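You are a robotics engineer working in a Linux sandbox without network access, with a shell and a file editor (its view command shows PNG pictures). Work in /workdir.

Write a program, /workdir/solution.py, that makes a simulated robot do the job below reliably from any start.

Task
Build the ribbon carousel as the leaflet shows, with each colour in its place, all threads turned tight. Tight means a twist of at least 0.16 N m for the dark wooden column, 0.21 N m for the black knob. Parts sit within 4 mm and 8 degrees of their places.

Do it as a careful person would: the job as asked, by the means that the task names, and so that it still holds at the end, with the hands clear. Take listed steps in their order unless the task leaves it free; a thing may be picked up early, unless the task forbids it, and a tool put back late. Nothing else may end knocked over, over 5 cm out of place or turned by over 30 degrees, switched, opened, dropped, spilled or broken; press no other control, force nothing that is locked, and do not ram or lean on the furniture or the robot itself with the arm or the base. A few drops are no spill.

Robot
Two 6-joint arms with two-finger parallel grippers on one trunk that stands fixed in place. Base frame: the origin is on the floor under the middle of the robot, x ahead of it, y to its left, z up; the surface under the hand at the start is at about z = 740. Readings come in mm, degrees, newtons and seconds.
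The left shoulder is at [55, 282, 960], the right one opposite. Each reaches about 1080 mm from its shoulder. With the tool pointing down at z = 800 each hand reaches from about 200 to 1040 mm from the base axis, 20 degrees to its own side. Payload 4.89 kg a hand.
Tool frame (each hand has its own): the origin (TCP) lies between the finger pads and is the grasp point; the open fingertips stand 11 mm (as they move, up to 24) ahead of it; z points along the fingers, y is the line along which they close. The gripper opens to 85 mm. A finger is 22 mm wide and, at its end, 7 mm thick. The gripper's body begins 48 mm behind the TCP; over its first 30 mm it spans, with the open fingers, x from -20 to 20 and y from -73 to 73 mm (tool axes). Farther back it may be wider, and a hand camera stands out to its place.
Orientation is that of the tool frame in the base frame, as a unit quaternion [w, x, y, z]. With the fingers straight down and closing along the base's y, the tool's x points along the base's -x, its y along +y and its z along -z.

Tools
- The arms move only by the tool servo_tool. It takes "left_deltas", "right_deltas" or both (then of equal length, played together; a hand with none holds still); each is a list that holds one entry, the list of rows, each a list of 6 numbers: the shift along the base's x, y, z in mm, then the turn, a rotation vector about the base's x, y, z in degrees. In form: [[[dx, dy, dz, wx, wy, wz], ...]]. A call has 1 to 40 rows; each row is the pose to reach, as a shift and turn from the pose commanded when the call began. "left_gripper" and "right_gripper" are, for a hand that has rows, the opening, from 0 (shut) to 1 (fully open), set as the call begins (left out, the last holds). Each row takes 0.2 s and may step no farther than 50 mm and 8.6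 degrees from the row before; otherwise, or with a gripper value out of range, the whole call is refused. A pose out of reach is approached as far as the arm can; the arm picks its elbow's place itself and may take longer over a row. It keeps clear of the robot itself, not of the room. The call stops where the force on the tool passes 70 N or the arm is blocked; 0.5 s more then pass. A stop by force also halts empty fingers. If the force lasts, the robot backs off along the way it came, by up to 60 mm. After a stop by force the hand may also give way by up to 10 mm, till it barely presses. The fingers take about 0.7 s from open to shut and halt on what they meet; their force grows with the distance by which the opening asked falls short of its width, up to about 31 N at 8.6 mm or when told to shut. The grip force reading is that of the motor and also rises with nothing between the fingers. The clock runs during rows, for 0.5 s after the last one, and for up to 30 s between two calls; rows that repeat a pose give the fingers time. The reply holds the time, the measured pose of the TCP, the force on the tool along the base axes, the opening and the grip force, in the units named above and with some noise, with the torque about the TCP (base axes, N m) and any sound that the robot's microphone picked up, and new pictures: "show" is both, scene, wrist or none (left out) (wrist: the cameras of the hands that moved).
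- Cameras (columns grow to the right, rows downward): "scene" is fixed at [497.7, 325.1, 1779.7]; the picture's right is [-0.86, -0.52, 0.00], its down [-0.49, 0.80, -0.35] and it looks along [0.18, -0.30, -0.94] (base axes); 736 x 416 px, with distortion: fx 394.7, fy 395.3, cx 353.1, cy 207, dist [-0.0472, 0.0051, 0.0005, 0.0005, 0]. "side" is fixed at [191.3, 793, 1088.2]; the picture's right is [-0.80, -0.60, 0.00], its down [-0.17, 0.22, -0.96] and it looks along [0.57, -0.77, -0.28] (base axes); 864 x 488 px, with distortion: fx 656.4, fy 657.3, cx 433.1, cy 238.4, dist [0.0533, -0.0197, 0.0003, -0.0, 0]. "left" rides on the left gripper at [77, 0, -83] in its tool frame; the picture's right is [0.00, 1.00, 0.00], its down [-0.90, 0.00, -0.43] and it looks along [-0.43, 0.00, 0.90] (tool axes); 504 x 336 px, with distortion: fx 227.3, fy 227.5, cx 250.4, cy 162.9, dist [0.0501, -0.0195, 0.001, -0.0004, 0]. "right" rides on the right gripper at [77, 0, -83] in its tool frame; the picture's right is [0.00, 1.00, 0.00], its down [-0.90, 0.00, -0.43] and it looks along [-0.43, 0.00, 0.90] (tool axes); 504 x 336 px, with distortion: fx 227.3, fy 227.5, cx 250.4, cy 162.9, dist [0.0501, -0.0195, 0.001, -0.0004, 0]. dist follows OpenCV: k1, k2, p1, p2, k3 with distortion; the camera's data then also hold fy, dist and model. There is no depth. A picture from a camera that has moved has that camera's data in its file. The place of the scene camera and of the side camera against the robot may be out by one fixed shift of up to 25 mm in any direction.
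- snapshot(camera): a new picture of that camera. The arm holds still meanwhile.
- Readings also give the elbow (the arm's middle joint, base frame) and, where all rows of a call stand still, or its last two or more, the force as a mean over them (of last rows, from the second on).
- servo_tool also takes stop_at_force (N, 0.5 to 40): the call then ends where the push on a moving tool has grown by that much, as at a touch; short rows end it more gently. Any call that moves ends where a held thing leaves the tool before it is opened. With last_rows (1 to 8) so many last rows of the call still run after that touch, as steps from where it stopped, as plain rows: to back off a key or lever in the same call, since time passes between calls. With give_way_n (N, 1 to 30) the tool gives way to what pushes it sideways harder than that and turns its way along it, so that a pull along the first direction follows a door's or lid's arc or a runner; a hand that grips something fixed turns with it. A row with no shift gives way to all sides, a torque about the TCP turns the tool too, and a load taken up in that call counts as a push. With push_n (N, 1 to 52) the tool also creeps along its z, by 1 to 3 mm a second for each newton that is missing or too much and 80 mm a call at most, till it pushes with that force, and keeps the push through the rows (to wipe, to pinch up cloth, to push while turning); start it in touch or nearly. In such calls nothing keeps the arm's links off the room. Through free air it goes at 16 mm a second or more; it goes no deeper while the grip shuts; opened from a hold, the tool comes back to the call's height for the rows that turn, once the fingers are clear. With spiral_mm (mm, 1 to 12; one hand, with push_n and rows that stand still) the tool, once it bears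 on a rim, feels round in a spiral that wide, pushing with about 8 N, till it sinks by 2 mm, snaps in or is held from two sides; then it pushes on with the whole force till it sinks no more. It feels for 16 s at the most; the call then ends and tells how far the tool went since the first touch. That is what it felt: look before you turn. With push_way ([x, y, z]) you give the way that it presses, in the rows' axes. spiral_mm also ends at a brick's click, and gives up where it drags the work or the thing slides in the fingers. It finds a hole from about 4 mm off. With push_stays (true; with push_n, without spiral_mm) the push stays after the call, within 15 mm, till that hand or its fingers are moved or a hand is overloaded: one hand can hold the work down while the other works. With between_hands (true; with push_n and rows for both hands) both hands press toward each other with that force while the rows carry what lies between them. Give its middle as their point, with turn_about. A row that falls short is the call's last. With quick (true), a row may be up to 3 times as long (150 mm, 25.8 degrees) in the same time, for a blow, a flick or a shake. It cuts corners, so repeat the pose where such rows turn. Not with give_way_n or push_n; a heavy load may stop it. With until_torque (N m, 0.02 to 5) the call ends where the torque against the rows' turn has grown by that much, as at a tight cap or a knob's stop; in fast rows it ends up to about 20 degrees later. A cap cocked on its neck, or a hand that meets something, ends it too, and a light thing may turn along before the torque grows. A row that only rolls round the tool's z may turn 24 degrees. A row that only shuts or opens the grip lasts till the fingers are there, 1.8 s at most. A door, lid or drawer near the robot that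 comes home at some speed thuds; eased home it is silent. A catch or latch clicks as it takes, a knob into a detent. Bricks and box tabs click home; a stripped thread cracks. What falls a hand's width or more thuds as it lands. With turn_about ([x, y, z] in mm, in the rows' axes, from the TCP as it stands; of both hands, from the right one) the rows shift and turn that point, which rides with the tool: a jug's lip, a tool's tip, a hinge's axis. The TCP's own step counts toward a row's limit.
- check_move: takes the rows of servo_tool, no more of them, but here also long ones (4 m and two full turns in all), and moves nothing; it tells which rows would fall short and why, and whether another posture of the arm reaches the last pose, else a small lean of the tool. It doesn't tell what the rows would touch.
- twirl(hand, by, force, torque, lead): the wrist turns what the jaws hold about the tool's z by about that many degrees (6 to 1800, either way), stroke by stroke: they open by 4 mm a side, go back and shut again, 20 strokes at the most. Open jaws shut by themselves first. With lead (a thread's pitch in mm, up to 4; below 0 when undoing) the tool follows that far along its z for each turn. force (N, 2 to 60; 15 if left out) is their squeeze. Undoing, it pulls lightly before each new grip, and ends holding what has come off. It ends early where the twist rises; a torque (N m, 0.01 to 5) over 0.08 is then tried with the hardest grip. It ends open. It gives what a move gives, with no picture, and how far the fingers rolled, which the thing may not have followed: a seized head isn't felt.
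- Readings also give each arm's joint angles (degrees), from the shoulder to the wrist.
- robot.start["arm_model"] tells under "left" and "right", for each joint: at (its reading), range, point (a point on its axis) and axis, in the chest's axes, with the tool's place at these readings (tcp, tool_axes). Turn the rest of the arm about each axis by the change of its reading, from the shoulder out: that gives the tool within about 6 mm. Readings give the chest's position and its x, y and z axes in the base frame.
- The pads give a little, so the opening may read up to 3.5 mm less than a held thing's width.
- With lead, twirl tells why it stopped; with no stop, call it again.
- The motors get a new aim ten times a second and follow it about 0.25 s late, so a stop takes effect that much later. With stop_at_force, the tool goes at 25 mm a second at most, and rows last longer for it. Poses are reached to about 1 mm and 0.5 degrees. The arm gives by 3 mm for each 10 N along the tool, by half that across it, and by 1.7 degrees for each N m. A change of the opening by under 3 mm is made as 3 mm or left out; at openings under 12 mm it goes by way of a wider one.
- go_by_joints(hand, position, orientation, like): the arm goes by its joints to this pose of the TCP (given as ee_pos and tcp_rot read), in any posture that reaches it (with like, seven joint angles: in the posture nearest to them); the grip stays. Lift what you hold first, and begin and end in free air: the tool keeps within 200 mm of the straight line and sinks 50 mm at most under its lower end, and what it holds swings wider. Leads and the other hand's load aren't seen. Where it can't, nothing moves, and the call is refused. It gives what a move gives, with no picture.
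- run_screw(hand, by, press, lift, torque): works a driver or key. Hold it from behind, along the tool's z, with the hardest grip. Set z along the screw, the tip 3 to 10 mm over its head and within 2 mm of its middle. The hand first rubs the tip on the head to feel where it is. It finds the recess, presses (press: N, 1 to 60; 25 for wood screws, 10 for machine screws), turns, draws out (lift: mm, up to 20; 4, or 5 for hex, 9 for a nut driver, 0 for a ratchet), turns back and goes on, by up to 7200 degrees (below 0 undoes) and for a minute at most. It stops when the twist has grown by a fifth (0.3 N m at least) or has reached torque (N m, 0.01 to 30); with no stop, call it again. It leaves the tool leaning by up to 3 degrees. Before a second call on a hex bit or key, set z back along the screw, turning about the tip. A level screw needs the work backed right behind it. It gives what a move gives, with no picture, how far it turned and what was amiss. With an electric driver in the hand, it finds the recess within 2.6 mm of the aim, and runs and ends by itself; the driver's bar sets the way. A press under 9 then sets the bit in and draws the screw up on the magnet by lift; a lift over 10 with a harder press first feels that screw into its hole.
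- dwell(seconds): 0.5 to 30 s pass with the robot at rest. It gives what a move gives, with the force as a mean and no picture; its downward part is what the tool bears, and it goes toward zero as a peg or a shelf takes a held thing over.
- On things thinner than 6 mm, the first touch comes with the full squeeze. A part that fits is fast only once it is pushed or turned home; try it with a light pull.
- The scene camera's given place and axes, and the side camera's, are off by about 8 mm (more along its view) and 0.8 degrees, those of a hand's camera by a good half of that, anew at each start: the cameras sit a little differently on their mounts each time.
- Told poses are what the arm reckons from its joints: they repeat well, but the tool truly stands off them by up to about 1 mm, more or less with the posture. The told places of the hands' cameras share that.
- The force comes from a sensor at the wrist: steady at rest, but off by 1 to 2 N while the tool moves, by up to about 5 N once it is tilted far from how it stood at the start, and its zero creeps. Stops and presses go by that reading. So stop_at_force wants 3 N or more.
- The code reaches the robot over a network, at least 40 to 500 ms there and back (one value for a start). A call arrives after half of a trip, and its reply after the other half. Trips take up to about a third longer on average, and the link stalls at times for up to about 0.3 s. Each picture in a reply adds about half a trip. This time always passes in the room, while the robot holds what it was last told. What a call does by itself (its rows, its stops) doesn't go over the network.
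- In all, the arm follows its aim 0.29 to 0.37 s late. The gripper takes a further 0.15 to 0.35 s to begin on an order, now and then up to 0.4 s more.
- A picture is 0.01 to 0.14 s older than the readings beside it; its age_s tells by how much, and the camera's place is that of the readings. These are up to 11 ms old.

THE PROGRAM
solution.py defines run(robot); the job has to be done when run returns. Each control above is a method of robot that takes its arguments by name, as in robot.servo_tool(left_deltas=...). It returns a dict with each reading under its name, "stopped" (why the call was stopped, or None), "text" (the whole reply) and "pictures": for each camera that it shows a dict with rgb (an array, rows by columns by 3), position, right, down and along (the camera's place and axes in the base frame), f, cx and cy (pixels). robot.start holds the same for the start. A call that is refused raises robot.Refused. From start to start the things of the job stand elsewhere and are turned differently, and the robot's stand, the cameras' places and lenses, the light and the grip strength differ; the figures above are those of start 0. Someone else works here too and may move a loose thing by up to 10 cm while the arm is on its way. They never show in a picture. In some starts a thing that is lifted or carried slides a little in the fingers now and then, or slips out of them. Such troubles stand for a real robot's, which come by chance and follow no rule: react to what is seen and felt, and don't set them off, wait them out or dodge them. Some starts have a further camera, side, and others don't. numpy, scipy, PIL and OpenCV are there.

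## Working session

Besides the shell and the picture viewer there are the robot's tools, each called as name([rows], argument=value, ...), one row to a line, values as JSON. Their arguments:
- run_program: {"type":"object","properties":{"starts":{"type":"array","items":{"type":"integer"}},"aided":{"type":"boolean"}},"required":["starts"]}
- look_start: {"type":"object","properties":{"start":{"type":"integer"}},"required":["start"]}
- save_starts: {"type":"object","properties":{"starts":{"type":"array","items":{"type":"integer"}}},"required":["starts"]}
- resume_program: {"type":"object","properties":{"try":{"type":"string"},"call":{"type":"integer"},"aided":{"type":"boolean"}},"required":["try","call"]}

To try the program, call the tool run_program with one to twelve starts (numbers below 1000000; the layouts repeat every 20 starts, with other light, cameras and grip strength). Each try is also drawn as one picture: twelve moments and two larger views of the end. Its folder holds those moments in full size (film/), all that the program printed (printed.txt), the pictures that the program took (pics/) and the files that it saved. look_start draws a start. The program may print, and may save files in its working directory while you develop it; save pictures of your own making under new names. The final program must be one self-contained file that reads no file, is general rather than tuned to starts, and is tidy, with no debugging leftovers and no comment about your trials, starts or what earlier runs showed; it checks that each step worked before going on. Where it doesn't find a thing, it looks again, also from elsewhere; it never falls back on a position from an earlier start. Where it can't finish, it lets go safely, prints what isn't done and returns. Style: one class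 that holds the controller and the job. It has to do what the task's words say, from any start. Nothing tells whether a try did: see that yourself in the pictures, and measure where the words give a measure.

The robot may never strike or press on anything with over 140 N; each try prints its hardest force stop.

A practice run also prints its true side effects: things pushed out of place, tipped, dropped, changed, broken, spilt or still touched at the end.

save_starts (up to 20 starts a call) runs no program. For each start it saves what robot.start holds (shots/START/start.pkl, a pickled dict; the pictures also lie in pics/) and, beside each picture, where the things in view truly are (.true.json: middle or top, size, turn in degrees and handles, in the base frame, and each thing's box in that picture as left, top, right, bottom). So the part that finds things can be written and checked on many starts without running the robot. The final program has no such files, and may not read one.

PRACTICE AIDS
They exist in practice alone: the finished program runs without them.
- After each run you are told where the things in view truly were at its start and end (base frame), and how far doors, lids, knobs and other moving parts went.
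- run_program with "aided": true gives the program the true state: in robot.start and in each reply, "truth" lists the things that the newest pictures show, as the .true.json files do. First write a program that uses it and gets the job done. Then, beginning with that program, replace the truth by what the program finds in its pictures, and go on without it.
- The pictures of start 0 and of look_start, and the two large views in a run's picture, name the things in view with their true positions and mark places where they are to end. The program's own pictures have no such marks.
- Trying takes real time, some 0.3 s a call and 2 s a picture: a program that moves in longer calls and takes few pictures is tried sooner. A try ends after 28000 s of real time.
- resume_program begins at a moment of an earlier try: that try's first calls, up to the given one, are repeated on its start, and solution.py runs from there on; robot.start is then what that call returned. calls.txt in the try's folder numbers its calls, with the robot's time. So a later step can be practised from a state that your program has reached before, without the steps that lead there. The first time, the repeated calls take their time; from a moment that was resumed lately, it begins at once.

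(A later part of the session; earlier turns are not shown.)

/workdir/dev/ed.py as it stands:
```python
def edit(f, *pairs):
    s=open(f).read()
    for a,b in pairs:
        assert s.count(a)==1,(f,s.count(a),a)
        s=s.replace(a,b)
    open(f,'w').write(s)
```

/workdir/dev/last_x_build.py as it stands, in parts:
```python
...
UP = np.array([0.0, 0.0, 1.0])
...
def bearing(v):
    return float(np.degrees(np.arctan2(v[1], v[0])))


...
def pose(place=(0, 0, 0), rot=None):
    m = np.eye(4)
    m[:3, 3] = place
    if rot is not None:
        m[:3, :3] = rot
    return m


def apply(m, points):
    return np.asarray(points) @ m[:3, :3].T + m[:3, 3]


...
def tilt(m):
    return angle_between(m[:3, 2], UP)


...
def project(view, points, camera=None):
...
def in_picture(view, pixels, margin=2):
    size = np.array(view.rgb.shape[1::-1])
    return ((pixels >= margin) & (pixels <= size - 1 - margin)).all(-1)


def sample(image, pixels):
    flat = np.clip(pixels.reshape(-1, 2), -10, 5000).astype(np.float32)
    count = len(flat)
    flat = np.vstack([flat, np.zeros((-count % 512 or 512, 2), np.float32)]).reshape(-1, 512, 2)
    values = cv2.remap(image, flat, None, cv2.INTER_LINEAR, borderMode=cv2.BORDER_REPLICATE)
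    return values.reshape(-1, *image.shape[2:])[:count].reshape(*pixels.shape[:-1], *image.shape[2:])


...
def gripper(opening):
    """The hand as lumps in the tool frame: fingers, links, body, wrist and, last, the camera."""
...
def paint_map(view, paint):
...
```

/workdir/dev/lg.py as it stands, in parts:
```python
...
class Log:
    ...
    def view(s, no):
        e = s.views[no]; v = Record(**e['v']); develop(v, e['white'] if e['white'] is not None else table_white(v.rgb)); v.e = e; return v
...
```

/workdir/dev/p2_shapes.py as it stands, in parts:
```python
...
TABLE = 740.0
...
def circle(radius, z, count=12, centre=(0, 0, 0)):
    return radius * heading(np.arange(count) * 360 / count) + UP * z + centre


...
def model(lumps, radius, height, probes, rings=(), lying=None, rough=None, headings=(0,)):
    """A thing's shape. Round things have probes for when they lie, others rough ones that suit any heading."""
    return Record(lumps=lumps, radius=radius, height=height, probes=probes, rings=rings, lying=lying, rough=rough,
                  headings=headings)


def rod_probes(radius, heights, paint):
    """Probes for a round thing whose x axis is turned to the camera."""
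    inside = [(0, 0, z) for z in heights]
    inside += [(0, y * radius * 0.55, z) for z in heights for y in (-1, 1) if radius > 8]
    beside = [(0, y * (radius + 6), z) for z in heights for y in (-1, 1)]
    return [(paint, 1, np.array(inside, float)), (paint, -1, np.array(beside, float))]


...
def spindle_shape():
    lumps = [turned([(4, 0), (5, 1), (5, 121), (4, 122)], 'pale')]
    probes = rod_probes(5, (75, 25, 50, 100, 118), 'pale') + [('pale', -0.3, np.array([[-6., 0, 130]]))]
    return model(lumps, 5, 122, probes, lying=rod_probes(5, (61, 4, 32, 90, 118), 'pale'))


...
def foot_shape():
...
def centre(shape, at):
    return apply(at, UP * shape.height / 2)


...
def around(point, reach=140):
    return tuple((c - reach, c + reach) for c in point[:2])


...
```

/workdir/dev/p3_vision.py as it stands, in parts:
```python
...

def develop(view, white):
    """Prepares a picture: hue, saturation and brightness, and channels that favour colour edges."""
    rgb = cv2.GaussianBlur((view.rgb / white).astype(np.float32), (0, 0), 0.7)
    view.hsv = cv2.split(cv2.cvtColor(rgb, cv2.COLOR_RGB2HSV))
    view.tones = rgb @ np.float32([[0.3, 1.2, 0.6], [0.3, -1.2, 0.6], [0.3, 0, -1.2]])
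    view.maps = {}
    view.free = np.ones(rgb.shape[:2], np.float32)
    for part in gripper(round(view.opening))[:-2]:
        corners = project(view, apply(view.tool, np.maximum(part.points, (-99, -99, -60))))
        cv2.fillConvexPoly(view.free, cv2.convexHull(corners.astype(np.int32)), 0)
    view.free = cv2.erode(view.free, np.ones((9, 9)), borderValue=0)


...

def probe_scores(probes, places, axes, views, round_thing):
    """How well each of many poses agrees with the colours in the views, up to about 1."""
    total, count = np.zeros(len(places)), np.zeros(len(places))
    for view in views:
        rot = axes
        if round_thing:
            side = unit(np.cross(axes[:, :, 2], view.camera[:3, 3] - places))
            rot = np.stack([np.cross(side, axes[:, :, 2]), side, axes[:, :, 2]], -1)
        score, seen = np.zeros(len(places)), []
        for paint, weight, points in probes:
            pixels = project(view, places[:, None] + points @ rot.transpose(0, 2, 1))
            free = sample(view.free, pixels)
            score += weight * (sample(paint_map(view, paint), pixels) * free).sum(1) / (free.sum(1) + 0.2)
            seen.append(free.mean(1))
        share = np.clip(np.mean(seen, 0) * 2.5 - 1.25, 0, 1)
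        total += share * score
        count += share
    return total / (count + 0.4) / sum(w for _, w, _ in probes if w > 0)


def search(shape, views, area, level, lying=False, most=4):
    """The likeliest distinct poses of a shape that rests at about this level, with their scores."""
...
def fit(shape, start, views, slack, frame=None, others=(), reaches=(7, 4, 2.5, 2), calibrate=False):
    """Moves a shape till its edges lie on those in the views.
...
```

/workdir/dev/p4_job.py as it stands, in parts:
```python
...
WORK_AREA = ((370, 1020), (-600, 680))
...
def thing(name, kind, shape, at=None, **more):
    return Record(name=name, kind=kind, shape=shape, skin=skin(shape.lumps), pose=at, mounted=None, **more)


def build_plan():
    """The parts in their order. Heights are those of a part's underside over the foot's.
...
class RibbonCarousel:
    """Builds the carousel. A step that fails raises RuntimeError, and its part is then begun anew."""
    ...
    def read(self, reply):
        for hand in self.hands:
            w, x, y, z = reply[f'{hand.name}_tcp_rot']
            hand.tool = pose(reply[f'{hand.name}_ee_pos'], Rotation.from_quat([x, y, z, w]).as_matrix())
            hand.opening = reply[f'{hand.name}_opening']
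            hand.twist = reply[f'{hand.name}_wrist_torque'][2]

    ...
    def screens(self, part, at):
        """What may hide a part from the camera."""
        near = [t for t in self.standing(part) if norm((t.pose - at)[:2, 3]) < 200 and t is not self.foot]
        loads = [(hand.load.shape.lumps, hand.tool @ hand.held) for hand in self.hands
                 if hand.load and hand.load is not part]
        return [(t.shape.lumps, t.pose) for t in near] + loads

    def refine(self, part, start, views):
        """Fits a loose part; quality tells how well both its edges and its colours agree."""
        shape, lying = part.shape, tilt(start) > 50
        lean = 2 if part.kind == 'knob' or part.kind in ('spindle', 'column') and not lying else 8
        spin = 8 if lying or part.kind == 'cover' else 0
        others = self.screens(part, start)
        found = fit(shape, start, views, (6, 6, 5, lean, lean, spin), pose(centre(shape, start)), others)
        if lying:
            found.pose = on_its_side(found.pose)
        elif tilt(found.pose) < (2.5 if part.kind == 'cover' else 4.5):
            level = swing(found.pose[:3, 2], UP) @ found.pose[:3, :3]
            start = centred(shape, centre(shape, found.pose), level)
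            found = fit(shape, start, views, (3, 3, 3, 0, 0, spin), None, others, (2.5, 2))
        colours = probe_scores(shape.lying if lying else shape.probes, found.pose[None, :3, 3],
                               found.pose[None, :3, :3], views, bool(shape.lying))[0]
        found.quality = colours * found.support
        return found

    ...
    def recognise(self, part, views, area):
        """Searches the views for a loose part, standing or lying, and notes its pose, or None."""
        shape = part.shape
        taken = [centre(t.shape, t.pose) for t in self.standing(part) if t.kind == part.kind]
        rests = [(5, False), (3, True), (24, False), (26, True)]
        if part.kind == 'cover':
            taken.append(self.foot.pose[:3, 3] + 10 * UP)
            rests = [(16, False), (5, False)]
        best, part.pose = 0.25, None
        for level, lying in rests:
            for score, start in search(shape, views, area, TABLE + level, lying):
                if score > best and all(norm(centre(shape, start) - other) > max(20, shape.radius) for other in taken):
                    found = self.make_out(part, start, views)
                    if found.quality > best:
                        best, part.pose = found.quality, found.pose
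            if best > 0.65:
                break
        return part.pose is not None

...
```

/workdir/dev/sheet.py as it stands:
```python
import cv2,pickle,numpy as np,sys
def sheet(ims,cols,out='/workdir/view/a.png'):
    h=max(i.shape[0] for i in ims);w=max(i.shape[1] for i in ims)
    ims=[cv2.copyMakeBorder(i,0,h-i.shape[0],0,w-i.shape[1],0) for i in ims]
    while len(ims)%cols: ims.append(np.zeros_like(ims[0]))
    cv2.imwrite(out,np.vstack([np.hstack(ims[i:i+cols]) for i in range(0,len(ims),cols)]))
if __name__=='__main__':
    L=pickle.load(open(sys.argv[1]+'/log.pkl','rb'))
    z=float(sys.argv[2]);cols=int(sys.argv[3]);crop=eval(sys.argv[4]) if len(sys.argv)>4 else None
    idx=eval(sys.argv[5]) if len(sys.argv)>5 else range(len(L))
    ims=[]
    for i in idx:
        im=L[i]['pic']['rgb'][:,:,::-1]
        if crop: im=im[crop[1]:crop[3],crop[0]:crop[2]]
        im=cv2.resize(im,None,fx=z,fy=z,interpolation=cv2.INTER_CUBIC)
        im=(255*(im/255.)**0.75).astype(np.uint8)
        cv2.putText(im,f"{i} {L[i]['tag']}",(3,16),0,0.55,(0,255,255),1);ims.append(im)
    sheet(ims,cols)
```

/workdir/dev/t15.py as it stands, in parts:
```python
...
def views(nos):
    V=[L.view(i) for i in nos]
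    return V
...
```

```bash
cd /workdir && cat dev/p9_dev.py dev/p9_drop2.py dev/lg.py dev/tw7.py dev/mk.sh; ls runs | tail -40
```

```text
import pickle, time, sys
np.set_printoptions(precision=2, suppress=True, linewidth=200)
_fit = fit
FITS = []
def fit(shape, start, views, *a, **k):
    r = _fit(shape, start, views, *a, **k)
    f = sys._getframe(1); FITS.append((f.f_code.co_name, [getattr(v, 'no', -1) for v in views], start, r.pose, round(r.support, 2), 0))
    return r
class Dev(RibbonCarousel):
    def __init__(s, robot):
        s.views = []; s.calls = []; s.ev = []; s.truth = []; s.stage = ''; s.t = 0; s.opts = {}; s.states = {}
        super().__init__(robot)
    def drive(s, hand, rows, opening=None, **o):
        s.opts = dict(o, row=np.array(rows[-1]), aim=hand.aim)
        return super().drive(hand, rows, opening, **o)
    def read(s, r):
        super().read(r); s.t = r['time_s']; s.truth = r.get('truth', [])
        f = sys._getframe(1); names = []
        while f and len(names) < 7:
            n = f.f_code.co_name; f = f.f_back
            if n not in ('read', 'drive') and n not in names[-1:]: names.append(n)
        s.calls.append((s.stage, ['read'] + names, dict({k: v for k, v in r.items() if k not in ('pictures', 'text', 'arm_model')}, opts=s.opts)))
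        for k in r:
            if 'sound' in k or 'out of reach' in k or 'spiral' in k or 'heard' in k: s.log('NOTE', k, str(r[k])[:150])
    def look(s, hand):
        v = super().look(hand); v.no = len(s.views); f = sys._getframe(1)
        while f.f_code.co_name in ('look_down', 'look_from', '<listcomp>'): f = f.f_back
        v.fr = f.f_code.co_name
        s.views.append(dict(v={k: x for k, x in vars(v).items() if k not in ('hsv', 'tones', 'maps', 'free')}, hand=hand.name, white=hand.white, seat=hand.seat, stage=s.stage, truth=s.truth, call=len(s.calls) - 1,
                            load=hand.load and hand.load.name, held=hand.held, poses={t.name: t.pose for t in (s.foot, *s.parts)}))
        return v
    def log(s, *a): s.ev.append('%4.0f c%d %s: ' % (s.t, len(s.calls) - 1, s.stage) + ' '.join(str(np.round(x, 2)) if isinstance(x, (float, np.ndarray)) else str(x) for x in a))
    def state(s):
        return pickle.dumps({k: getattr(s, k) for k in ('left', 'right', 'hands', 'foot', 'parts', 'fixtures', 'spots')})
    def mount(s, part):
        s.stage = part.name; s.states[len(s.calls) - 1] = s.state(); s.log('begin')
        try: super().mount(part)
        except Exception as e: s.log('TROUBLE', e); raise
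    def take(s, hand, part, views, option):
        if option: s.log('take', 'yaw/lean', *yaw_and_lean((part.pose @ option.grip)[:3, :3]), 'pitch', 180 - tilt(option.grip), 'open', option.opening, 'at', part.pose[:3, 3], 'tilt', tilt(part.pose))
        super().take(hand, part, views, option)
    def set_down(s, hand, *a, **k):
        p = hand.load; super().set_down(hand, *a, **k); s.log('set_down', p.pose[:3, 3], p.pose[:3, 2])
    def travel(s, *a):
        r = super().travel(*a)
        if r: s.log('NOTE travel touched', a[0].tool[:3, 3], a[1][:3, 3])
        return r
    def peg_tip(s, hand, peg, yaw):
        r = super().peg_tip(hand, peg, yaw)
        s.log('tip', peg.name, (r - apply(s.foot.pose, peg.place))[:2], FITS[-1][4:]); return r
    def measure_load(s, hand, view, **k):
        old = hand.held; n = len(FITS); super().measure_load(hand, view, **k); sh = hand.load.shape
        d = centre(sh, hand.held) - centre(sh, old); a = turn_vector(hand.held[:3, :3] @ old[:3, :3].T)
        if norm(d) > 1.2 or norm(a) > 1.5 or hand.held is old: s.log('load moved', d, a, max([f[4] for f in FITS[n:]] or [0]), 'view', view.no)
    def lower(s, hand, part, entry, end, w):
        n = len(s.calls); r = super().lower(hand, part, entry, end, w); at = hand.tool @ hand.held
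        s.log('lower', r, 'spiral' * any('spiral_mm' in c[2]['opts'] for c in s.calls[n:]), 'off', at[:3, 3] - end, 'tilt', tilt(at), 'yaw', yaw_and_lean(hand.tool[:3, :3])[0])
        return r
    def confirm(s, hand, part, highest):
        n = len(FITS); r = super().confirm(hand, part, highest)
        for f in FITS[n:]:
            if f[0] == 'confirm': s.log('confirm', r, (inv(s.foot.pose) @ f[3])[:3, 3] - part.place, 'tilt', tilt(f[3]), f[4:], 'foot', [g[4] for g in FITS[n:] if g[0] == 'fit_foot'][:3], s.foot.pose[:2, 3], bearing(s.foot.pose[:3, 0]))
        return r
    def steady_twist(s, hand):
        r = super().steady_twist(hand); s.log('twist', float(yaw_and_lean(hand.tool[:3, :3])[0]), float(r), 'Fz', s.calls[-1][2][hand.name + '_force'][2]); return r
    def dump(s):
        pickle.dump(dict(views=s.views, calls=s.calls, fits=FITS, states=s.states), open('log.pkl', 'wb')); open('events.txt', 'w').write('\n'.join(s.ev) + '\n')
def run(robot):
    d = Dev(robot)
    try: d.run()
    finally: d.dump()

class Drop(Dev):
    def __init__(s, robot):
        super().__init__(robot)
        s.rng = np.random.default_rng(int(abs(robot.start['left_ee_pos'][0] * 1000 + robot.start['right_ee_pos'][1] * 10)))
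        n = [p.name for p in s.parts]; r = s.rng
        s.drops = {str(x): r.uniform(0.6, 1.0) for x in [r.choice(n[2:4]), r.choice(n[4:12])]}
    def look_at_foot(s, hand, yaw):
        if hand.load and hand.load.name in s.drops:
            part = hand.load; f = float(np.clip(s.drops.pop(part.name), 0, 1))
            s.go(hand, s.raised(hand.aim, part, hand.held))
            place = s.foot.pose[:3, 3] + 27 * heading(yaw); a = hand.aim; goal = np.r_[place[:2], 1000]
            s.go(hand, pose(a[:3, 3] + f * (goal - a[:3, 3]), a[:3, :3]))
            s.log('DROP', f, (hand.tool @ hand.held)[:3, 3], 'foot', s.foot.pose[:2, 3])
            step = unit(goal - a[:3, 3]) * (25 if f < 0.85 else 0)
            s.drive(hand, [np.r_[step * k, 0, 0, 0] for k in (1, 2)], part.width + 12)
            s.stay(hand, 0)
        return super().look_at_foot(hand, yaw)
    def mount(s, part):
        if not s.drops and part.name not in s.__dict__.setdefault('begun', set()): raise SystemExit
        s.__dict__.setdefault('begun', set()).add(part.name)
        super().mount(part)
Dev = Drop
def run(robot):
    d = Dev(robot)
    try: d.run()
    except SystemExit: print('RECOVERED ALL')
    finally: d.dump()
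from eng import *
np.set_printoptions(precision=2, suppress=True, linewidth=200)
class Log:
    def __init__(s, run):
        d = pickle.load(open(f'/workdir/runs/{run}/log.pkl', 'rb')); s.views = d['views']; s.calls = d['calls']; s.fits = d['fits']; s.run = run
    def view(s, no):
        e = s.views[no]; v = Record(**e['v']); develop(v, e['white'] if e['white'] is not None else table_white(v.rgb)); v.e = e; return v
    def truth(s, call, name):
        for c in range(call, -1, -1):
            for t in s.calls[c][2].get('truth', []):
                if t['name'] == name: return c, t
    def show(s, a, b, hand='right'):
        for i in range(a, min(b, len(s.calls))):
            st, names, r = s.calls[i]
            w, x, y, z = r[hand + '_tcp_rot']; yl = yaw_and_lean(Rotation.from_quat([x, y, z, w]).as_matrix())
            print(i, round(r['time_s']), '<'.join(n for n in names[1:5] if n not in ('drive',)), r[hand + '_ee_pos'], round(yl[0], 1), yl[1][:2].round(1), 'F', r[hand + '_force'], 'o', r[hand + '_opening'], (r.get('stopped') or '')[:50])
    def fitsof(s, a, b):
        for n, vs, st, p, sup, cnt in s.fits:
            if a <= s.views[vs[-1]]['call'] <= b: print(n, vs, 'c', s.views[vs[-1]]['call'], st[:3, 3], '->', p[:3, 3], 'yaw %.1f tilt %.1f' % (bearing(p[:3, 0]), tilt(p)), sup, cnt)
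from lg import *
import glob,sys
from multiprocessing import Pool
exec(open('p4_job.py').read())
def job(run):
    L=Log(run); out=[]
    J=RibbonCarousel.__new__(RibbonCarousel); J.left,J.right=J.hands=[Record(load=None) for _ in range(2)]
    J.foot=thing('foot','foot',foot_shape()); J.parts=build_plan(); J.fixtures=[]; cover=J.parts[-2]
    vs=[i for i,e in enumerate(L.views) if e['v'].get('fr')=='confirm' and e['stage'] in('true','black knob')]
    vs=[i for i in vs if L.views[i]['stage']=='true'] or vs[-1:]
    for i in vs:
        e=L.views[i]; t={t['name']:t for t in e['truth']}; f,c=t.get('carousel foot'),t.get('three-armed cover')
        v=L.view(i); J.foot.pose=e['poses']['foot']
        for p in J.parts: p.mounted=pose(p.place)
        cover.mounted=None; cover.pose=J.foot.pose@pose(cover.place)
        J.track_foot([v]); foot=J.foot.pose; res=[]
        for s in (0,-5,-10,-15,5):
            st=foot@pose(cover.place,spun(s))
            r=fit(cover.shape,st,[v],(1,1,4,3,3,3),None,J.screens(cover,st)); seen=inv(foot)@r.pose
            res.append((r.support,bearing(seen[:3,0]),tilt(seen),norm((seen[:3,3]-cover.place)[:2]),seen[2,3]-125))
        b=max(res)
        out.append('%+.0f/%+.1f s%.2f t%.1f d%.1f z%.1f fe%+.1f'%(wrap(c['yaw']-f['yaw'],120),b[1],b[0],b[2],b[3],b[4],wrap(bearing(foot[:3,0])-f['yaw']-90)))
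    return run+' '+' | '.join(out)
runs=[d.split('/')[-1] for d in sorted(sum([glob.glob(f'/workdir/runs/{a}_start*') for a in sys.argv[1:]],[]))]
with Pool(4) as p: print('\n'.join(p.map(job,runs)))
#!/bin/sh
cd /workdir/dev; cat p1_geo.py p2_shapes.py p3_vision.py p4_job.py "$@" > ../solution.py; python -m py_compile ../solution.py; python -m pyflakes ../solution.py 2>/dev/null; wc -l ../solution.py
029_start171
030_start171
031_start156
031_start171
031_start81
031_start83
031_start84
031_start91
031_start94
031_start98
032_start171
032_start81
032_start84
032_start86
032_start94
032_start98
033_start176
033_start177
033_start178
033_start179
033_start180
033_start181
033_start182
033_start183
033_start184
033_start185
033_start186
033_start187
034_start250
034_start251
034_start252
034_start253
034_start254
034_start255
034_start256
034_start257
034_start258
034_start259
034_start260
034_start264
```

View /workdir/view/d34.png

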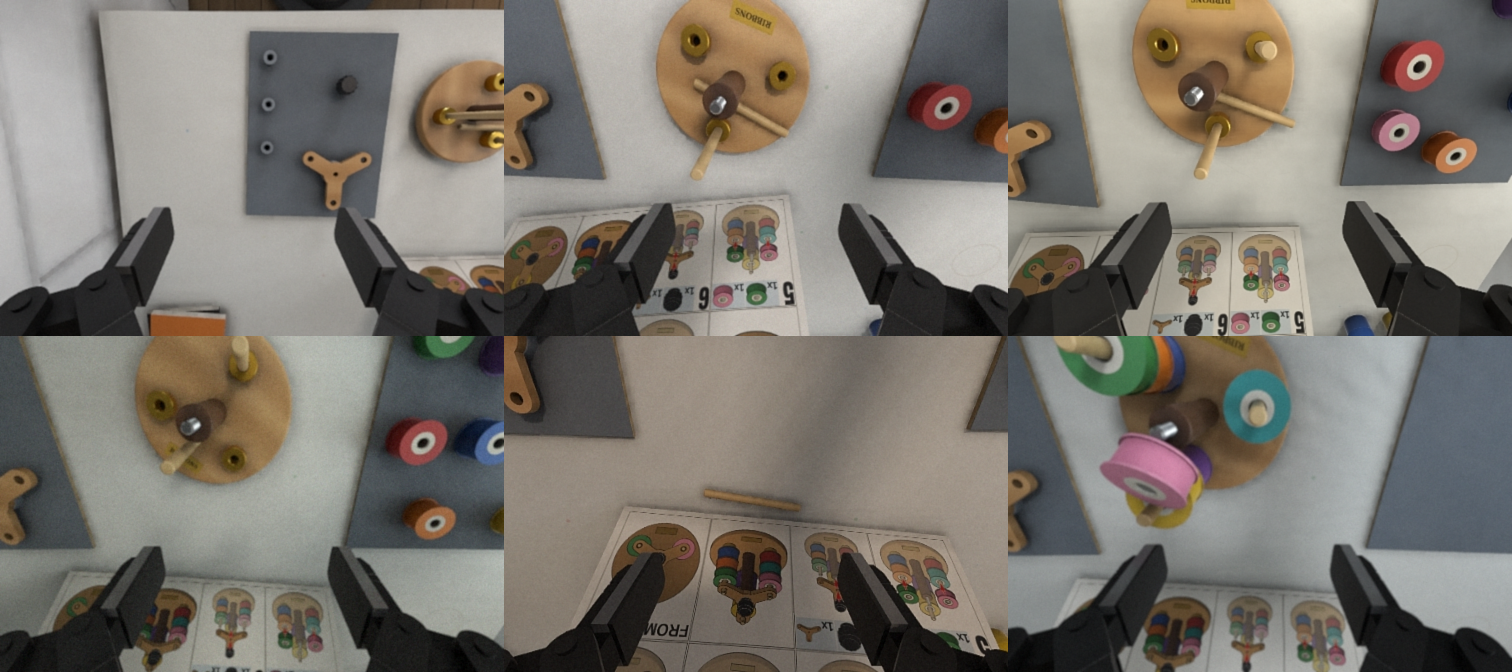

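```bash
cd /workdir/dev && cat eng.py && cat > r1.py <<'EOF'
from lg import *
import sys
for st in (250,251,252,253,254,255,256,257,258,259,260,264):
    L=Log(f'034_start{st}')
    ev=open(f'/workdir/runs/034_start{st}/events.txt').read().split('\n')
    d=[e for e in ev if 'DROP' in e and 'spindle' in e]
    if not d: print(st,'no spindle drop'); continue
    c=int(d[0].split()[1][1:])
    vs=[i for i,e in enumerate(L.views) if e['call']>c]
    foot=L.views[vs[0]]['poses']['foot']
    seen=None
    for i in vs[:8]:
        for t in L.views[i]['truth']:
            if 'spindle' in t['name']:
                m=np.array(t.get('middle',t.get('centre',t.get('position'))))
                if abs(m[2]-821)>3 and abs(m[2]-811)>8 and seen is None: seen=(i,t)
    print(st,'c',c,'views',vs[0],'foot',foot[:2,3].round(),round(bearing(foot[:3,0])), seen and (seen[0],{k:v for k,v in seen[1].items() if k not in('box','name')}))
EOF
python r1.py 2>&1 | cut -c1-420
```

```text
import sys; sys.path.insert(0, '/workdir/dev')
exec(''.join(open(f'/workdir/dev/{n}.py').read() for n in ('p1_geo', 'p2_shapes', 'p3_vision')).replace('for a in agree])','for a in agree], marks=marks, misses=misses(scaled), count=len(clarity))'))
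import pickle, os, time
inverse = inv
from geo import CAMERA_PLACE, CAMERA_AXES
from ds import d9, d11, S9, S11
from z import crop
from sheet import sheet
SH = dict(foot=foot_shape(), cover=cover_shape(), knob=knob_shape(), column=column_shape(), spindle=spindle_shape(), **{c: spool_shape(c) for c in SPOOL_HEIGHTS})
def shape_of(n): return SH['spindle' if n.startswith('spindle') else n]
def prep(V):
    w = {c: np.mean([table_white(v.rgb) for v in V if v.cam == c and v.tag == 'survey'], 0) for c in ('left', 'right')}
    for v in V: develop(v, w[v.cam])
    return V
def true_pose(v, n):
    t = v.truth[n]; c = np.array(t['centre'], float); sh = shape_of(n)
    if n == 'cover': return pose([*(c - 13.5 * heading(t['yaw'] + 90))[:2], t['foot_top_z'][0]], turn((0, 0, t['yaw'] + 90)))
    if n == 'foot': return pose([c[0], c[1], 740], turn((0, 0, t['yaw'] + 90)))
    return pose([c[0], c[1], t['foot_top_z'][0] if t['tilt'] < 2 else c[2] - sh.height / 2])
def shown(v, res, i, half=60, zoom=3, label=None, centre=None):
    pts, ways, goals, cl = res.marks[i]; uv = project(v, apply(res.pose, pts))
    good = (np.abs(res.misses[i]) < 1.2) & (cl > 0.2)
    c = uv.mean(0).round().astype(int) if len(uv) else np.array([250, 160])
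    return crop(v, c, half, zoom, [(uv[good], (0, 255, 0)), (uv[~good], (0, 0, 255))], label=label)
def calibrated9(s):
    V = prep(d9(s))
    for cam in ('right', 'left'):
        C = [v for v in V if v.cam == cam and v.tag == 'calib']
        r = fit(SH['foot'], true_pose(C[0], 'foot'), C, (10, 10, 0, 0, 0, 5), reaches=(12, 7, 4, 2.5, 2), calibrate=True)
        for v in V:
            if v.cam == cam: v.camera = v.tool @ pose(CAMERA_PLACE, CAMERA_AXES) @ r.seat
    return V
250 c 182 views 39 foot [732. -63.] 106 (39, {'centre': [469.0, -71.0, 745.0], 'size': [10.0, 10.0, 122.0], 'yaw': 170.0, 'tilt': 90, 'foot_top_z': [738.0, 752.0]})
251 c 215 views 46 foot [678.  83.] -20 (46, {'centre': [719.0, 5.0, 764.0], 'size': [10.0, 10.0, 122.0], 'yaw': 170.0, 'tilt': 72, 'foot_top_z': [738.0, 790.0]})
252 c 203 views 46 foot [614.  50.] -85 (46, {'centre': [638.0, 84.0, 765.0], 'size': [10.0, 10.0, 122.0], 'yaw': 178.0, 'tilt': 90, 'foot_top_z': [758.0, 772.0]})
253 c 181 views 39 foot [664.  98.] -84 (39, {'centre': [728.0, 49.0, 765.0], 'size': [10.0, 10.0, 122.0], 'yaw': -178.0, 'tilt': 90, 'foot_top_z': [759.0, 771.0]})
254 c 177 views 39 foot [601.  81.] 49 (39, {'centre': [905.0, 59.0, 745.0], 'size': [10.0, 10.0, 122.0], 'yaw': -10.0, 'tilt': 90, 'foot_top_z': [739.0, 751.0]})
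255 c 197 views 39 foot [574. 104.] 143 None
256 c 185 views 39 foot [773. -16.] -66 (39, {'centre': [723.0, -142.0, 745.0], 'size': [10.0, 10.0, 122.0], 'yaw': 69.0, 'tilt': 90, 'foot_top_z': [738.0, 752.0]})
257 c 203 views 46 foot [599.  76.] 149 (46, {'centre': [612.0, 188.0, 745.0], 'size': [10.0, 10.0, 122.0], 'yaw': -122.0, 'tilt': 90, 'foot_top_z': [738.0, 752.0]})
258 c 193 views 39 foot [699.  93.] -21 (39, {'centre': [727.0, 103.0, 765.0], 'size': [10.0, 10.0, 122.0], 'yaw': -30.0, 'tilt': 90, 'foot_top_z': [759.0, 771.0]})
259 c 173 views 39 foot [626.  48.] -122 (39, {'centre': [676.0, 100.0, 765.0], 'size': [10.0, 10.0, 122.0], 'yaw': -15.0, 'tilt': 90, 'foot_top_z': [758.0, 772.0]})
260 c 223 views 46 foot [712.  70.] -1 (46, {'centre': [745.0, 103.0, 765.0], 'size': [10.0, 10.0, 122.0], 'yaw': 159.0, 'tilt': 90, 'foot_top_z': [758.0, 772.0]})
264 c 173 views 39 foot [652.  15.] 124 (39, {'centre': [739.0, -106.0, 749.0], 'size': [10.0, 10.0, 122.0], 'yaw': 164.0, 'tilt': 86, 'foot_top_z': [738.0, 760.0]})
```

```bash
cd /workdir/dev && cat > r2.py <<'EOF'
from lg import *
rows=[]
for st,c0 in ((252,203),(253,181),(255,197),(258,193),(259,173),(260,223)):
    L=Log(f'034_start{st}')
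    vs=[i for i,e in enumerate(L.views) if e['call']>c0]
    v=L.view(vs[0]); foot=v.e['poses']['foot']
    c=project(v,foot[:3,3]+20*UP).round().astype(int)
    def cut(img):
        img=np.clip(img,0,255).astype(np.uint8)
        if img.ndim==2: img=np.dstack([img]*3)
        p=cv2.copyMakeBorder(img,200,200,200,200,cv2.BORDER_CONSTANT)
        return p[c[1]+200-125:c[1]+200+125,c[0]+200-125:c[0]+200+125]
    h,s,val=v.hsv
    rows.append(np.vstack([cut(v.rgb[...,::-1]),cut((h-24)*255/18),cut((0.7-s)*255/0.45),cut(paint_map(v,'pale')*255)]))
cv2.imwrite('/workdir/view/r2.png',np.hstack(rows))
EOF
python r2.py
```

```text
(no output)
```

View /workdir/view/r2.png

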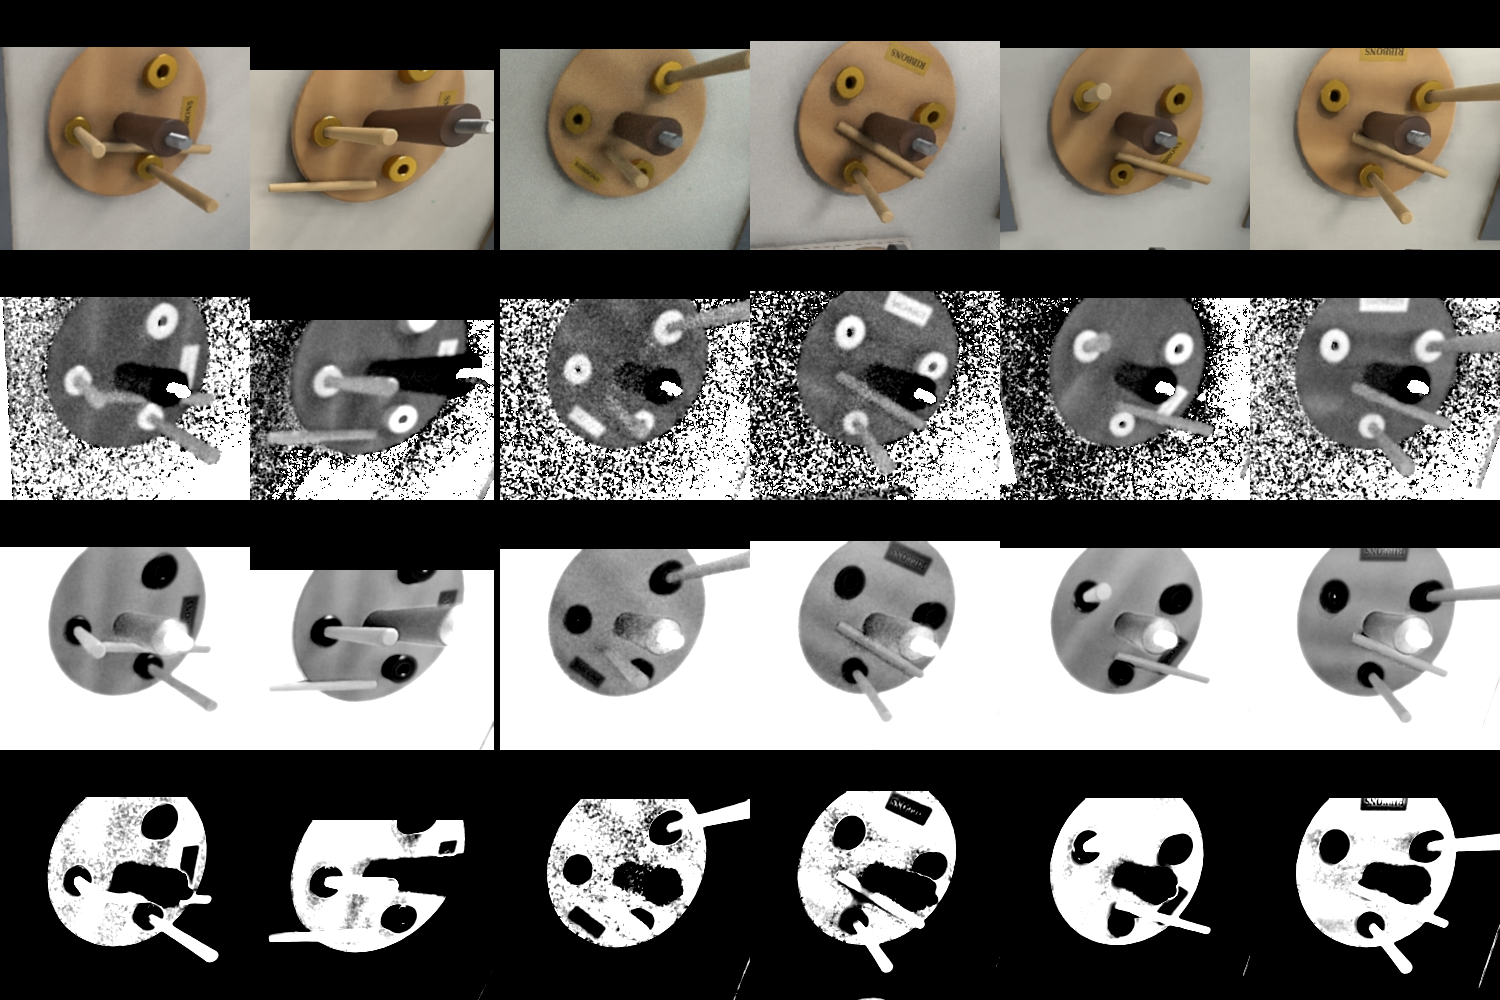

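```bash
cd /workdir/dev && cat ed.py && cp p3_vision.py p3_vision.bak033 && cp p2_shapes.py p2_shapes.bak033 && python - <<'EOF'
from ed import edit
edit('p3_vision.py',
("""def probe_scores(""", '''def cover_up(mask, view, lumps, at):
    for part in lumps:
        cv2.fillConvexPoly(mask, cv2.convexHull(project(view, apply(at, part.points)).astype(np.int32)), 0)


def sifted(view, foot, mounted):
    """A copy of a view in which neither the foot's darker wood nor a mounted part passes for a loose spindle."""
    hue, saturation, _ = view.hsv
    paleness = hue / 3 - saturation / 0.1
    face = project(view, apply(foot, circle(74, 20, 36)))
    face = face[(sample(paint_map(view, 'wood') * view.free, face) > 0.5) & in_picture(view, face)]
    pale, free = paint_map(view, 'pale'), np.ones_like(view.free)
    if len(face) > 5:
        pale = pale * np.clip((paleness - np.median(sample(paleness, face))) / 0.5 - 0.9, 0, 1)
    for part in mounted:
        cover_up(free, view, part.shape.lumps, part.pose)
    return Record(**{**vars(view), 'maps': dict(pale=pale), 'free': view.free * cv2.erode(free, np.ones((5, 5)))})


def probe_scores('''))
edit('p2_shapes.py',
("""    return model(lumps, 5, 122, probes, lying=rod_probes(5, (61, 4, 32, 90, 118), 'pale'))""",
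"""    beyond = np.array([[0, 0, -9.], [0, 0, 131]])
    return model(lumps, 5, 122, probes, lying=rod_probes(5, range(4, 119, 19), 'pale') + [('pale', -0.5, beyond)])"""))
edit('p4_job.py',
("""    def refine(self, part, start, views):
""", """    def sift(self, part, views):
        if part.kind != 'spindle':
            return views
        return [sifted(view, self.foot.pose, [t for t in self.parts if t.mounted is not None]) for view in views]

    def refine(self, part, start, views):
"""),
("""        others = self.screens(part, start)
        found = fit(shape, start, views, (6, 6, 5""", """        views, others = self.sift(part, views), self.screens(part, start)
        found = fit(shape, start, views, (6, 6, 5"""),
("search(shape, views, area, TABLE + level, lying):", "search(shape, self.sift(part, views), area, TABLE + level, lying):"))
EOF
cat > r3.py <<'EOF'
from lg import *
import sys, glob
from multiprocessing import Pool
exec(open(os.environ.get('JOB','p4_job.py')).read())
def ctl(e):
    J=RibbonCarousel.__new__(RibbonCarousel); J.left,J.right=J.hands=[Record(load=None) for _ in range(2)]
    J.foot=thing('foot','foot',foot_shape()); J.parts=build_plan(); J.fixtures=[]; J.foot.pose=e['poses']['foot']
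    done=True
    for p in J.parts:
        p.pose=e['poses'][p.name]
        if p.name==e['stage']: done=False; part=p
        if done: p.mounted=pose(p.place)
    return J,part
def job(run):
    L=Log(run); out=[]
    groups=[]; 
    for i,e in enumerate(L.views):
        if 'spindle' not in e['stage'] or e['load']: continue
        fr=e['v'].get('fr')
        if fr in('locate','overview'):
            if groups and groups[-1][0]==fr and groups[-1][1][-1]==i-1 and len(groups[-1][1])<3 and (fr=='overview' or tilt(L.views[groups[-1][1][0]]['poses'][e['stage']])>50 or len(groups[-1][1])<2): groups[-1][1].append(i)
            else: groups.append((fr,[i]))
    n=0
    for fr,ids in groups:
        e=L.views[ids[0]]; J,part=ctl(e)
        tr={t['name']:t for i in ids for t in L.views[i]['truth'] if 'spindle' in t['name']}
        loose=[t for t in tr.values() if (t['tilt']>10 or norm(np.array(t['centre'][:2])-J.foot.pose[:2,3])<86 and min(norm(np.array(t['centre'][:2])-apply(J.foot.pose,q.place)[:2]) for q in J.parts[1:4])>8)]
        if not loose and fr=='locate' and part.pose is not None and tilt(part.pose)<10 and norm(part.pose[:2,3]-J.foot.pose[:2,3])>120 and ids[0]<L.first: continue
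        V=[L.view(i) for i in ids]
        area=WORK_AREA if fr=='overview' or part.pose is None else around(centre(part.shape,part.pose))
        t0=time.time(); q=[]
        mo=J.make_out
        def spy(*a):
            r=mo(*a); q.append(r.quality); return r
        J.make_out=spy
        ok=J.recognise(part,V,area)
        if ok:
            c=centre(part.shape,part.pose); err=min([norm(c-t['centre']) for t in tr.values()] or [999])
            out.append('%s%d:%s%.0f q%.2f'%(fr[0],ids[0],'FALSE' if err>15 else 'e',err,max(q))+(' @%d,%d'%tuple(c[:2]) if err>15 else ''))
        else:
            inarea=[t for t in loose if area[0][0]<t['centre'][0]<area[0][1] and area[1][0]<t['centre'][1]<area[1][1]]
            out.append('%s%d:%s'%(fr[0],ids[0],'MISS' if inarea else '-'))
        n+=1
        if n>=7: break
    return run+' '+' | '.join(out)
Log.first=10**6
if __name__=='__main__':
    runs=[d.split('/')[-1] for d in sorted(sum([glob.glob(f'/workdir/runs/{a}*') for a in sys.argv[1:]],[]))]
    with Pool(4) as p: print('\n'.join(p.map(job,runs,1)))
EOF
nproc; time python r3.py 034_
```

```text
def edit(f, *pairs):
    s=open(f).read()
    for a,b in pairs:
        assert s.count(a)==1,(f,s.count(a),a)
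        s=s.replace(a,b)
    open(f,'w').write(s)
2
034_start250 l39:- | o41:FALSE267 q0.62 @467,-70 | l44:FALSE266 q0.84 @468,-70
034_start251 l46:FALSE155 q0.74 @722,8 | l48:FALSE151 q0.84 @718,5
034_start252 l46:FALSE106 q0.58 @637,84 | o48:- | o51:FALSE108 q0.61 @638,86 | o54:FALSE107 q0.63 @637,83 | l57:- | o60:- | o63:FALSE108 q0.61 @639,85
034_start253 l39:e1 q0.75 | l41:e1 q0.79 | o44:e5 q0.50 | o47:e2 q0.75 | l50:e1 q0.80 | l53:e1 q0.79 | l97:FALSE429 q0.70 @581,-271
034_start254 l39:- | o41:FALSE285 q0.69 @903,59 | l44:FALSE286 q0.83 @904,59 | l49:FALSE286 q0.81 @904,60 | l52:FALSE285 q0.79 @904,60 | l55:FALSE286 q0.84 @904,60 | l58:FALSE286 q0.82 @904,60
034_start255 l39:FALSE86 q0.64 @599,86 | o41:- | o44:FALSE86 q0.36 @599,86 | o47:FALSE85 q0.66 @599,85 | l50:FALSE85 q0.63 @600,86 | o52:- | l55:-
034_start256 l39:FALSE263 q0.50 @722,-140 | l41:FALSE263 q0.77 @722,-141 | l46:FALSE440 q0.84 @624,11
034_start257 l46:FALSE129 q0.47 @612,188 | l48:FALSE128 q0.80 @612,188 | l53:FALSE220 q0.84 @676,-61 | l57:FALSE263 q0.80 @743,-59 | l60:FALSE263 q0.84 @743,-59
034_start258 l39:FALSE67 q0.69 @727,104 | o41:- | o44:FALSE66 q0.51 @728,104 | o56:- | o59:FALSE66 q0.54 @728,104 | o62:FALSE64 q0.46 @726,103 | l65:-
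034_start259 l39:FALSE142 q0.71 @678,102 | l41:FALSE134 q0.75 @676,97 | l46:FALSE145 q0.84 @476,10
034_start260 l46:FALSE81 q0.57 @744,101 | o48:- | o51:FALSE81 q0.54 @744,102 | o54:FALSE80 q0.51 @743,102 | o57:FALSE81 q0.66 @744,102 | o60:- | o63:FALSE81 q0.55 @743,102
034_start264 l39:e2 q0.75 | l41:e2 q0.83 | l46:e1 q0.83 | l54:FALSE310 q0.70 @587,-340<string>:371: RuntimeWarning: invalid value encountered in cast

real	2m26.196s
user	4m6.164s
sys	0m18.486s
```

```bash
cd /workdir/dev && python - <<'EOF'
from ed import edit
edit('p3_vision.py',
('''def cover_up(mask, view, lumps, at):
    for part in lumps:
        cv2.fillConvexPoly(mask, cv2.convexHull(project(view, apply(at, part.points)).astype(np.int32)), 0)


''',''),
("""    view.free = np.ones(rgb.shape[:2], np.float32)
    for part in gripper(round(view.opening))[:-2]:
        corners = project(view, apply(view.tool, np.maximum(part.points, (-99, -99, -60))))
        cv2.fillConvexPoly(view.free, cv2.convexHull(corners.astype(np.int32)), 0)
    view.free = cv2.erode(view.free, np.ones((9, 9)), borderValue=0)
""", """    view.free = uncovered(view, [apply(view.tool, np.maximum(part.points, (-99, -99, -60)))
                                 for part in gripper(round(view.opening))[:-2]], 4)
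"""),
("""def develop(view, white):""", '''def uncovered(view, bodies, margin):
    """A mask of the pixels that stay clear of some convex bodies, each given by its corners."""
    mask = np.ones(view.rgb.shape[:2], np.float32)
    for corners in bodies:
        cv2.fillConvexPoly(mask, cv2.convexHull(np.clip(project(view, corners), -9000, 9000).astype(np.int32)), 0)
    return cv2.erode(mask, np.ones((2 * margin + 1, 2 * margin + 1)), borderValue=0)


def develop(view, white):'''),
("""    pale, free = paint_map(view, 'pale'), np.ones_like(view.free)
""", """    pale = paint_map(view, 'pale')
"""),
("""    for part in mounted:
        cover_up(free, view, part.shape.lumps, part.pose)
    return Record(**{**vars(view), 'maps': dict(pale=pale), 'free': view.free * cv2.erode(free, np.ones((5, 5)))})
""", """    free = uncovered(view, [apply(t.pose, part.points) for t in mounted for part in t.shape.lumps], 2)
    return Record(**{**vars(view), 'maps': dict(pale=pale), 'free': view.free * free})
"""))
edit('r3.py',("tr={t['name']:t for i in ids for t in L.views[i]['truth'] if 'spindle' in t['name']}","tr={id(t):t for i in ids for t in L.views[i]['truth'] if 'spindle' in t['name']}"),("Pool(4)","Pool(2)"),("if n>=7","if n>=int(os.environ.get('N',7))"))
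EOF
time N=14 python r3.py 034_ 2>&1 | cut -c1-330
```

```text
034_start250 l39:- | o41:e2 q0.62 | l44:e1 q0.84
034_start251 l46:e14 q0.74 | l48:e1 q0.84
034_start252 l46:e2 q0.58 | o48:MISS | o51:e3 q0.61 | o54:e1 q0.63 | l57:- | o60:MISS | o63:e2 q0.61 | o66:e2 q0.60 | l69:- | l74:- | l77:- | l82:- | l86:- | l91:-
034_start253 l39:e1 q0.75 | l41:e1 q0.79 | o44:e5 q0.50 | o47:e2 q0.75 | l50:e1 q0.80 | l53:e1 q0.79 | l97:e1 q0.70
034_start254 l39:- | o41:e3 q0.69 | l44:e1 q0.79 | l49:e2 q0.76 | l52:e2 q0.74 | l55:e2 q0.79 | l58:e2 q0.77 | l61:e2 q0.79 | l64:e2 q0.78
034_start255 l39:e1 q0.64 | o41:MISS | o44:e2 q0.36 | o47:e1 q0.66 | l50:e0 q0.63 | o52:MISS | l55:- | l58:- | l61:e2 q0.69 | l64:- | l68:- | l75:FALSE355 q0.31 @394,-256 | l77:- | l82:-
034_start256 l39:e2 q0.50 | l41:e1 q0.77 | l46:e1 q0.84
034_start257 l46:e1 q0.47 | l48:e1 q0.80 | l53:e2 q0.84 | l57:e1 q0.80 | l60:e1 q0.84
034_start258 l39:e2 q0.69 | o41:MISS | o44:e2 q0.51 | l47:- | l54:- | o56:MISS | o59:e2 q0.54 | o62:e4 q0.46 | l65:- | o68:MISS | o71:e2 q0.50 | o74:e5 q0.37 | l77:- | o80:MISS
034_start259 l39:e9 q0.71 | l41:e3 q0.75 | l46:e2 q0.84 | l54:e2 q0.69
034_start260 l46:e3 q0.57 | o48:MISS | o51:e4 q0.54 | o54:e3 q0.51 | o57:e3 q0.66 | o60:MISS | o63:e3 q0.55 | o66:e3 q0.53 | o69:e4 q0.66 | o72:MISS | o75:e4 q0.52 | o78:e3 q0.51 | o81:e5 q0.65 | o84:MISS
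034_start264 l39:e2 q0.75 | l41:e2 q0.83 | l46:e1 q0.83 | l54:e1 q0.70
real	2m58.310s
user	5m2.587s
sys	0m18.281s
```

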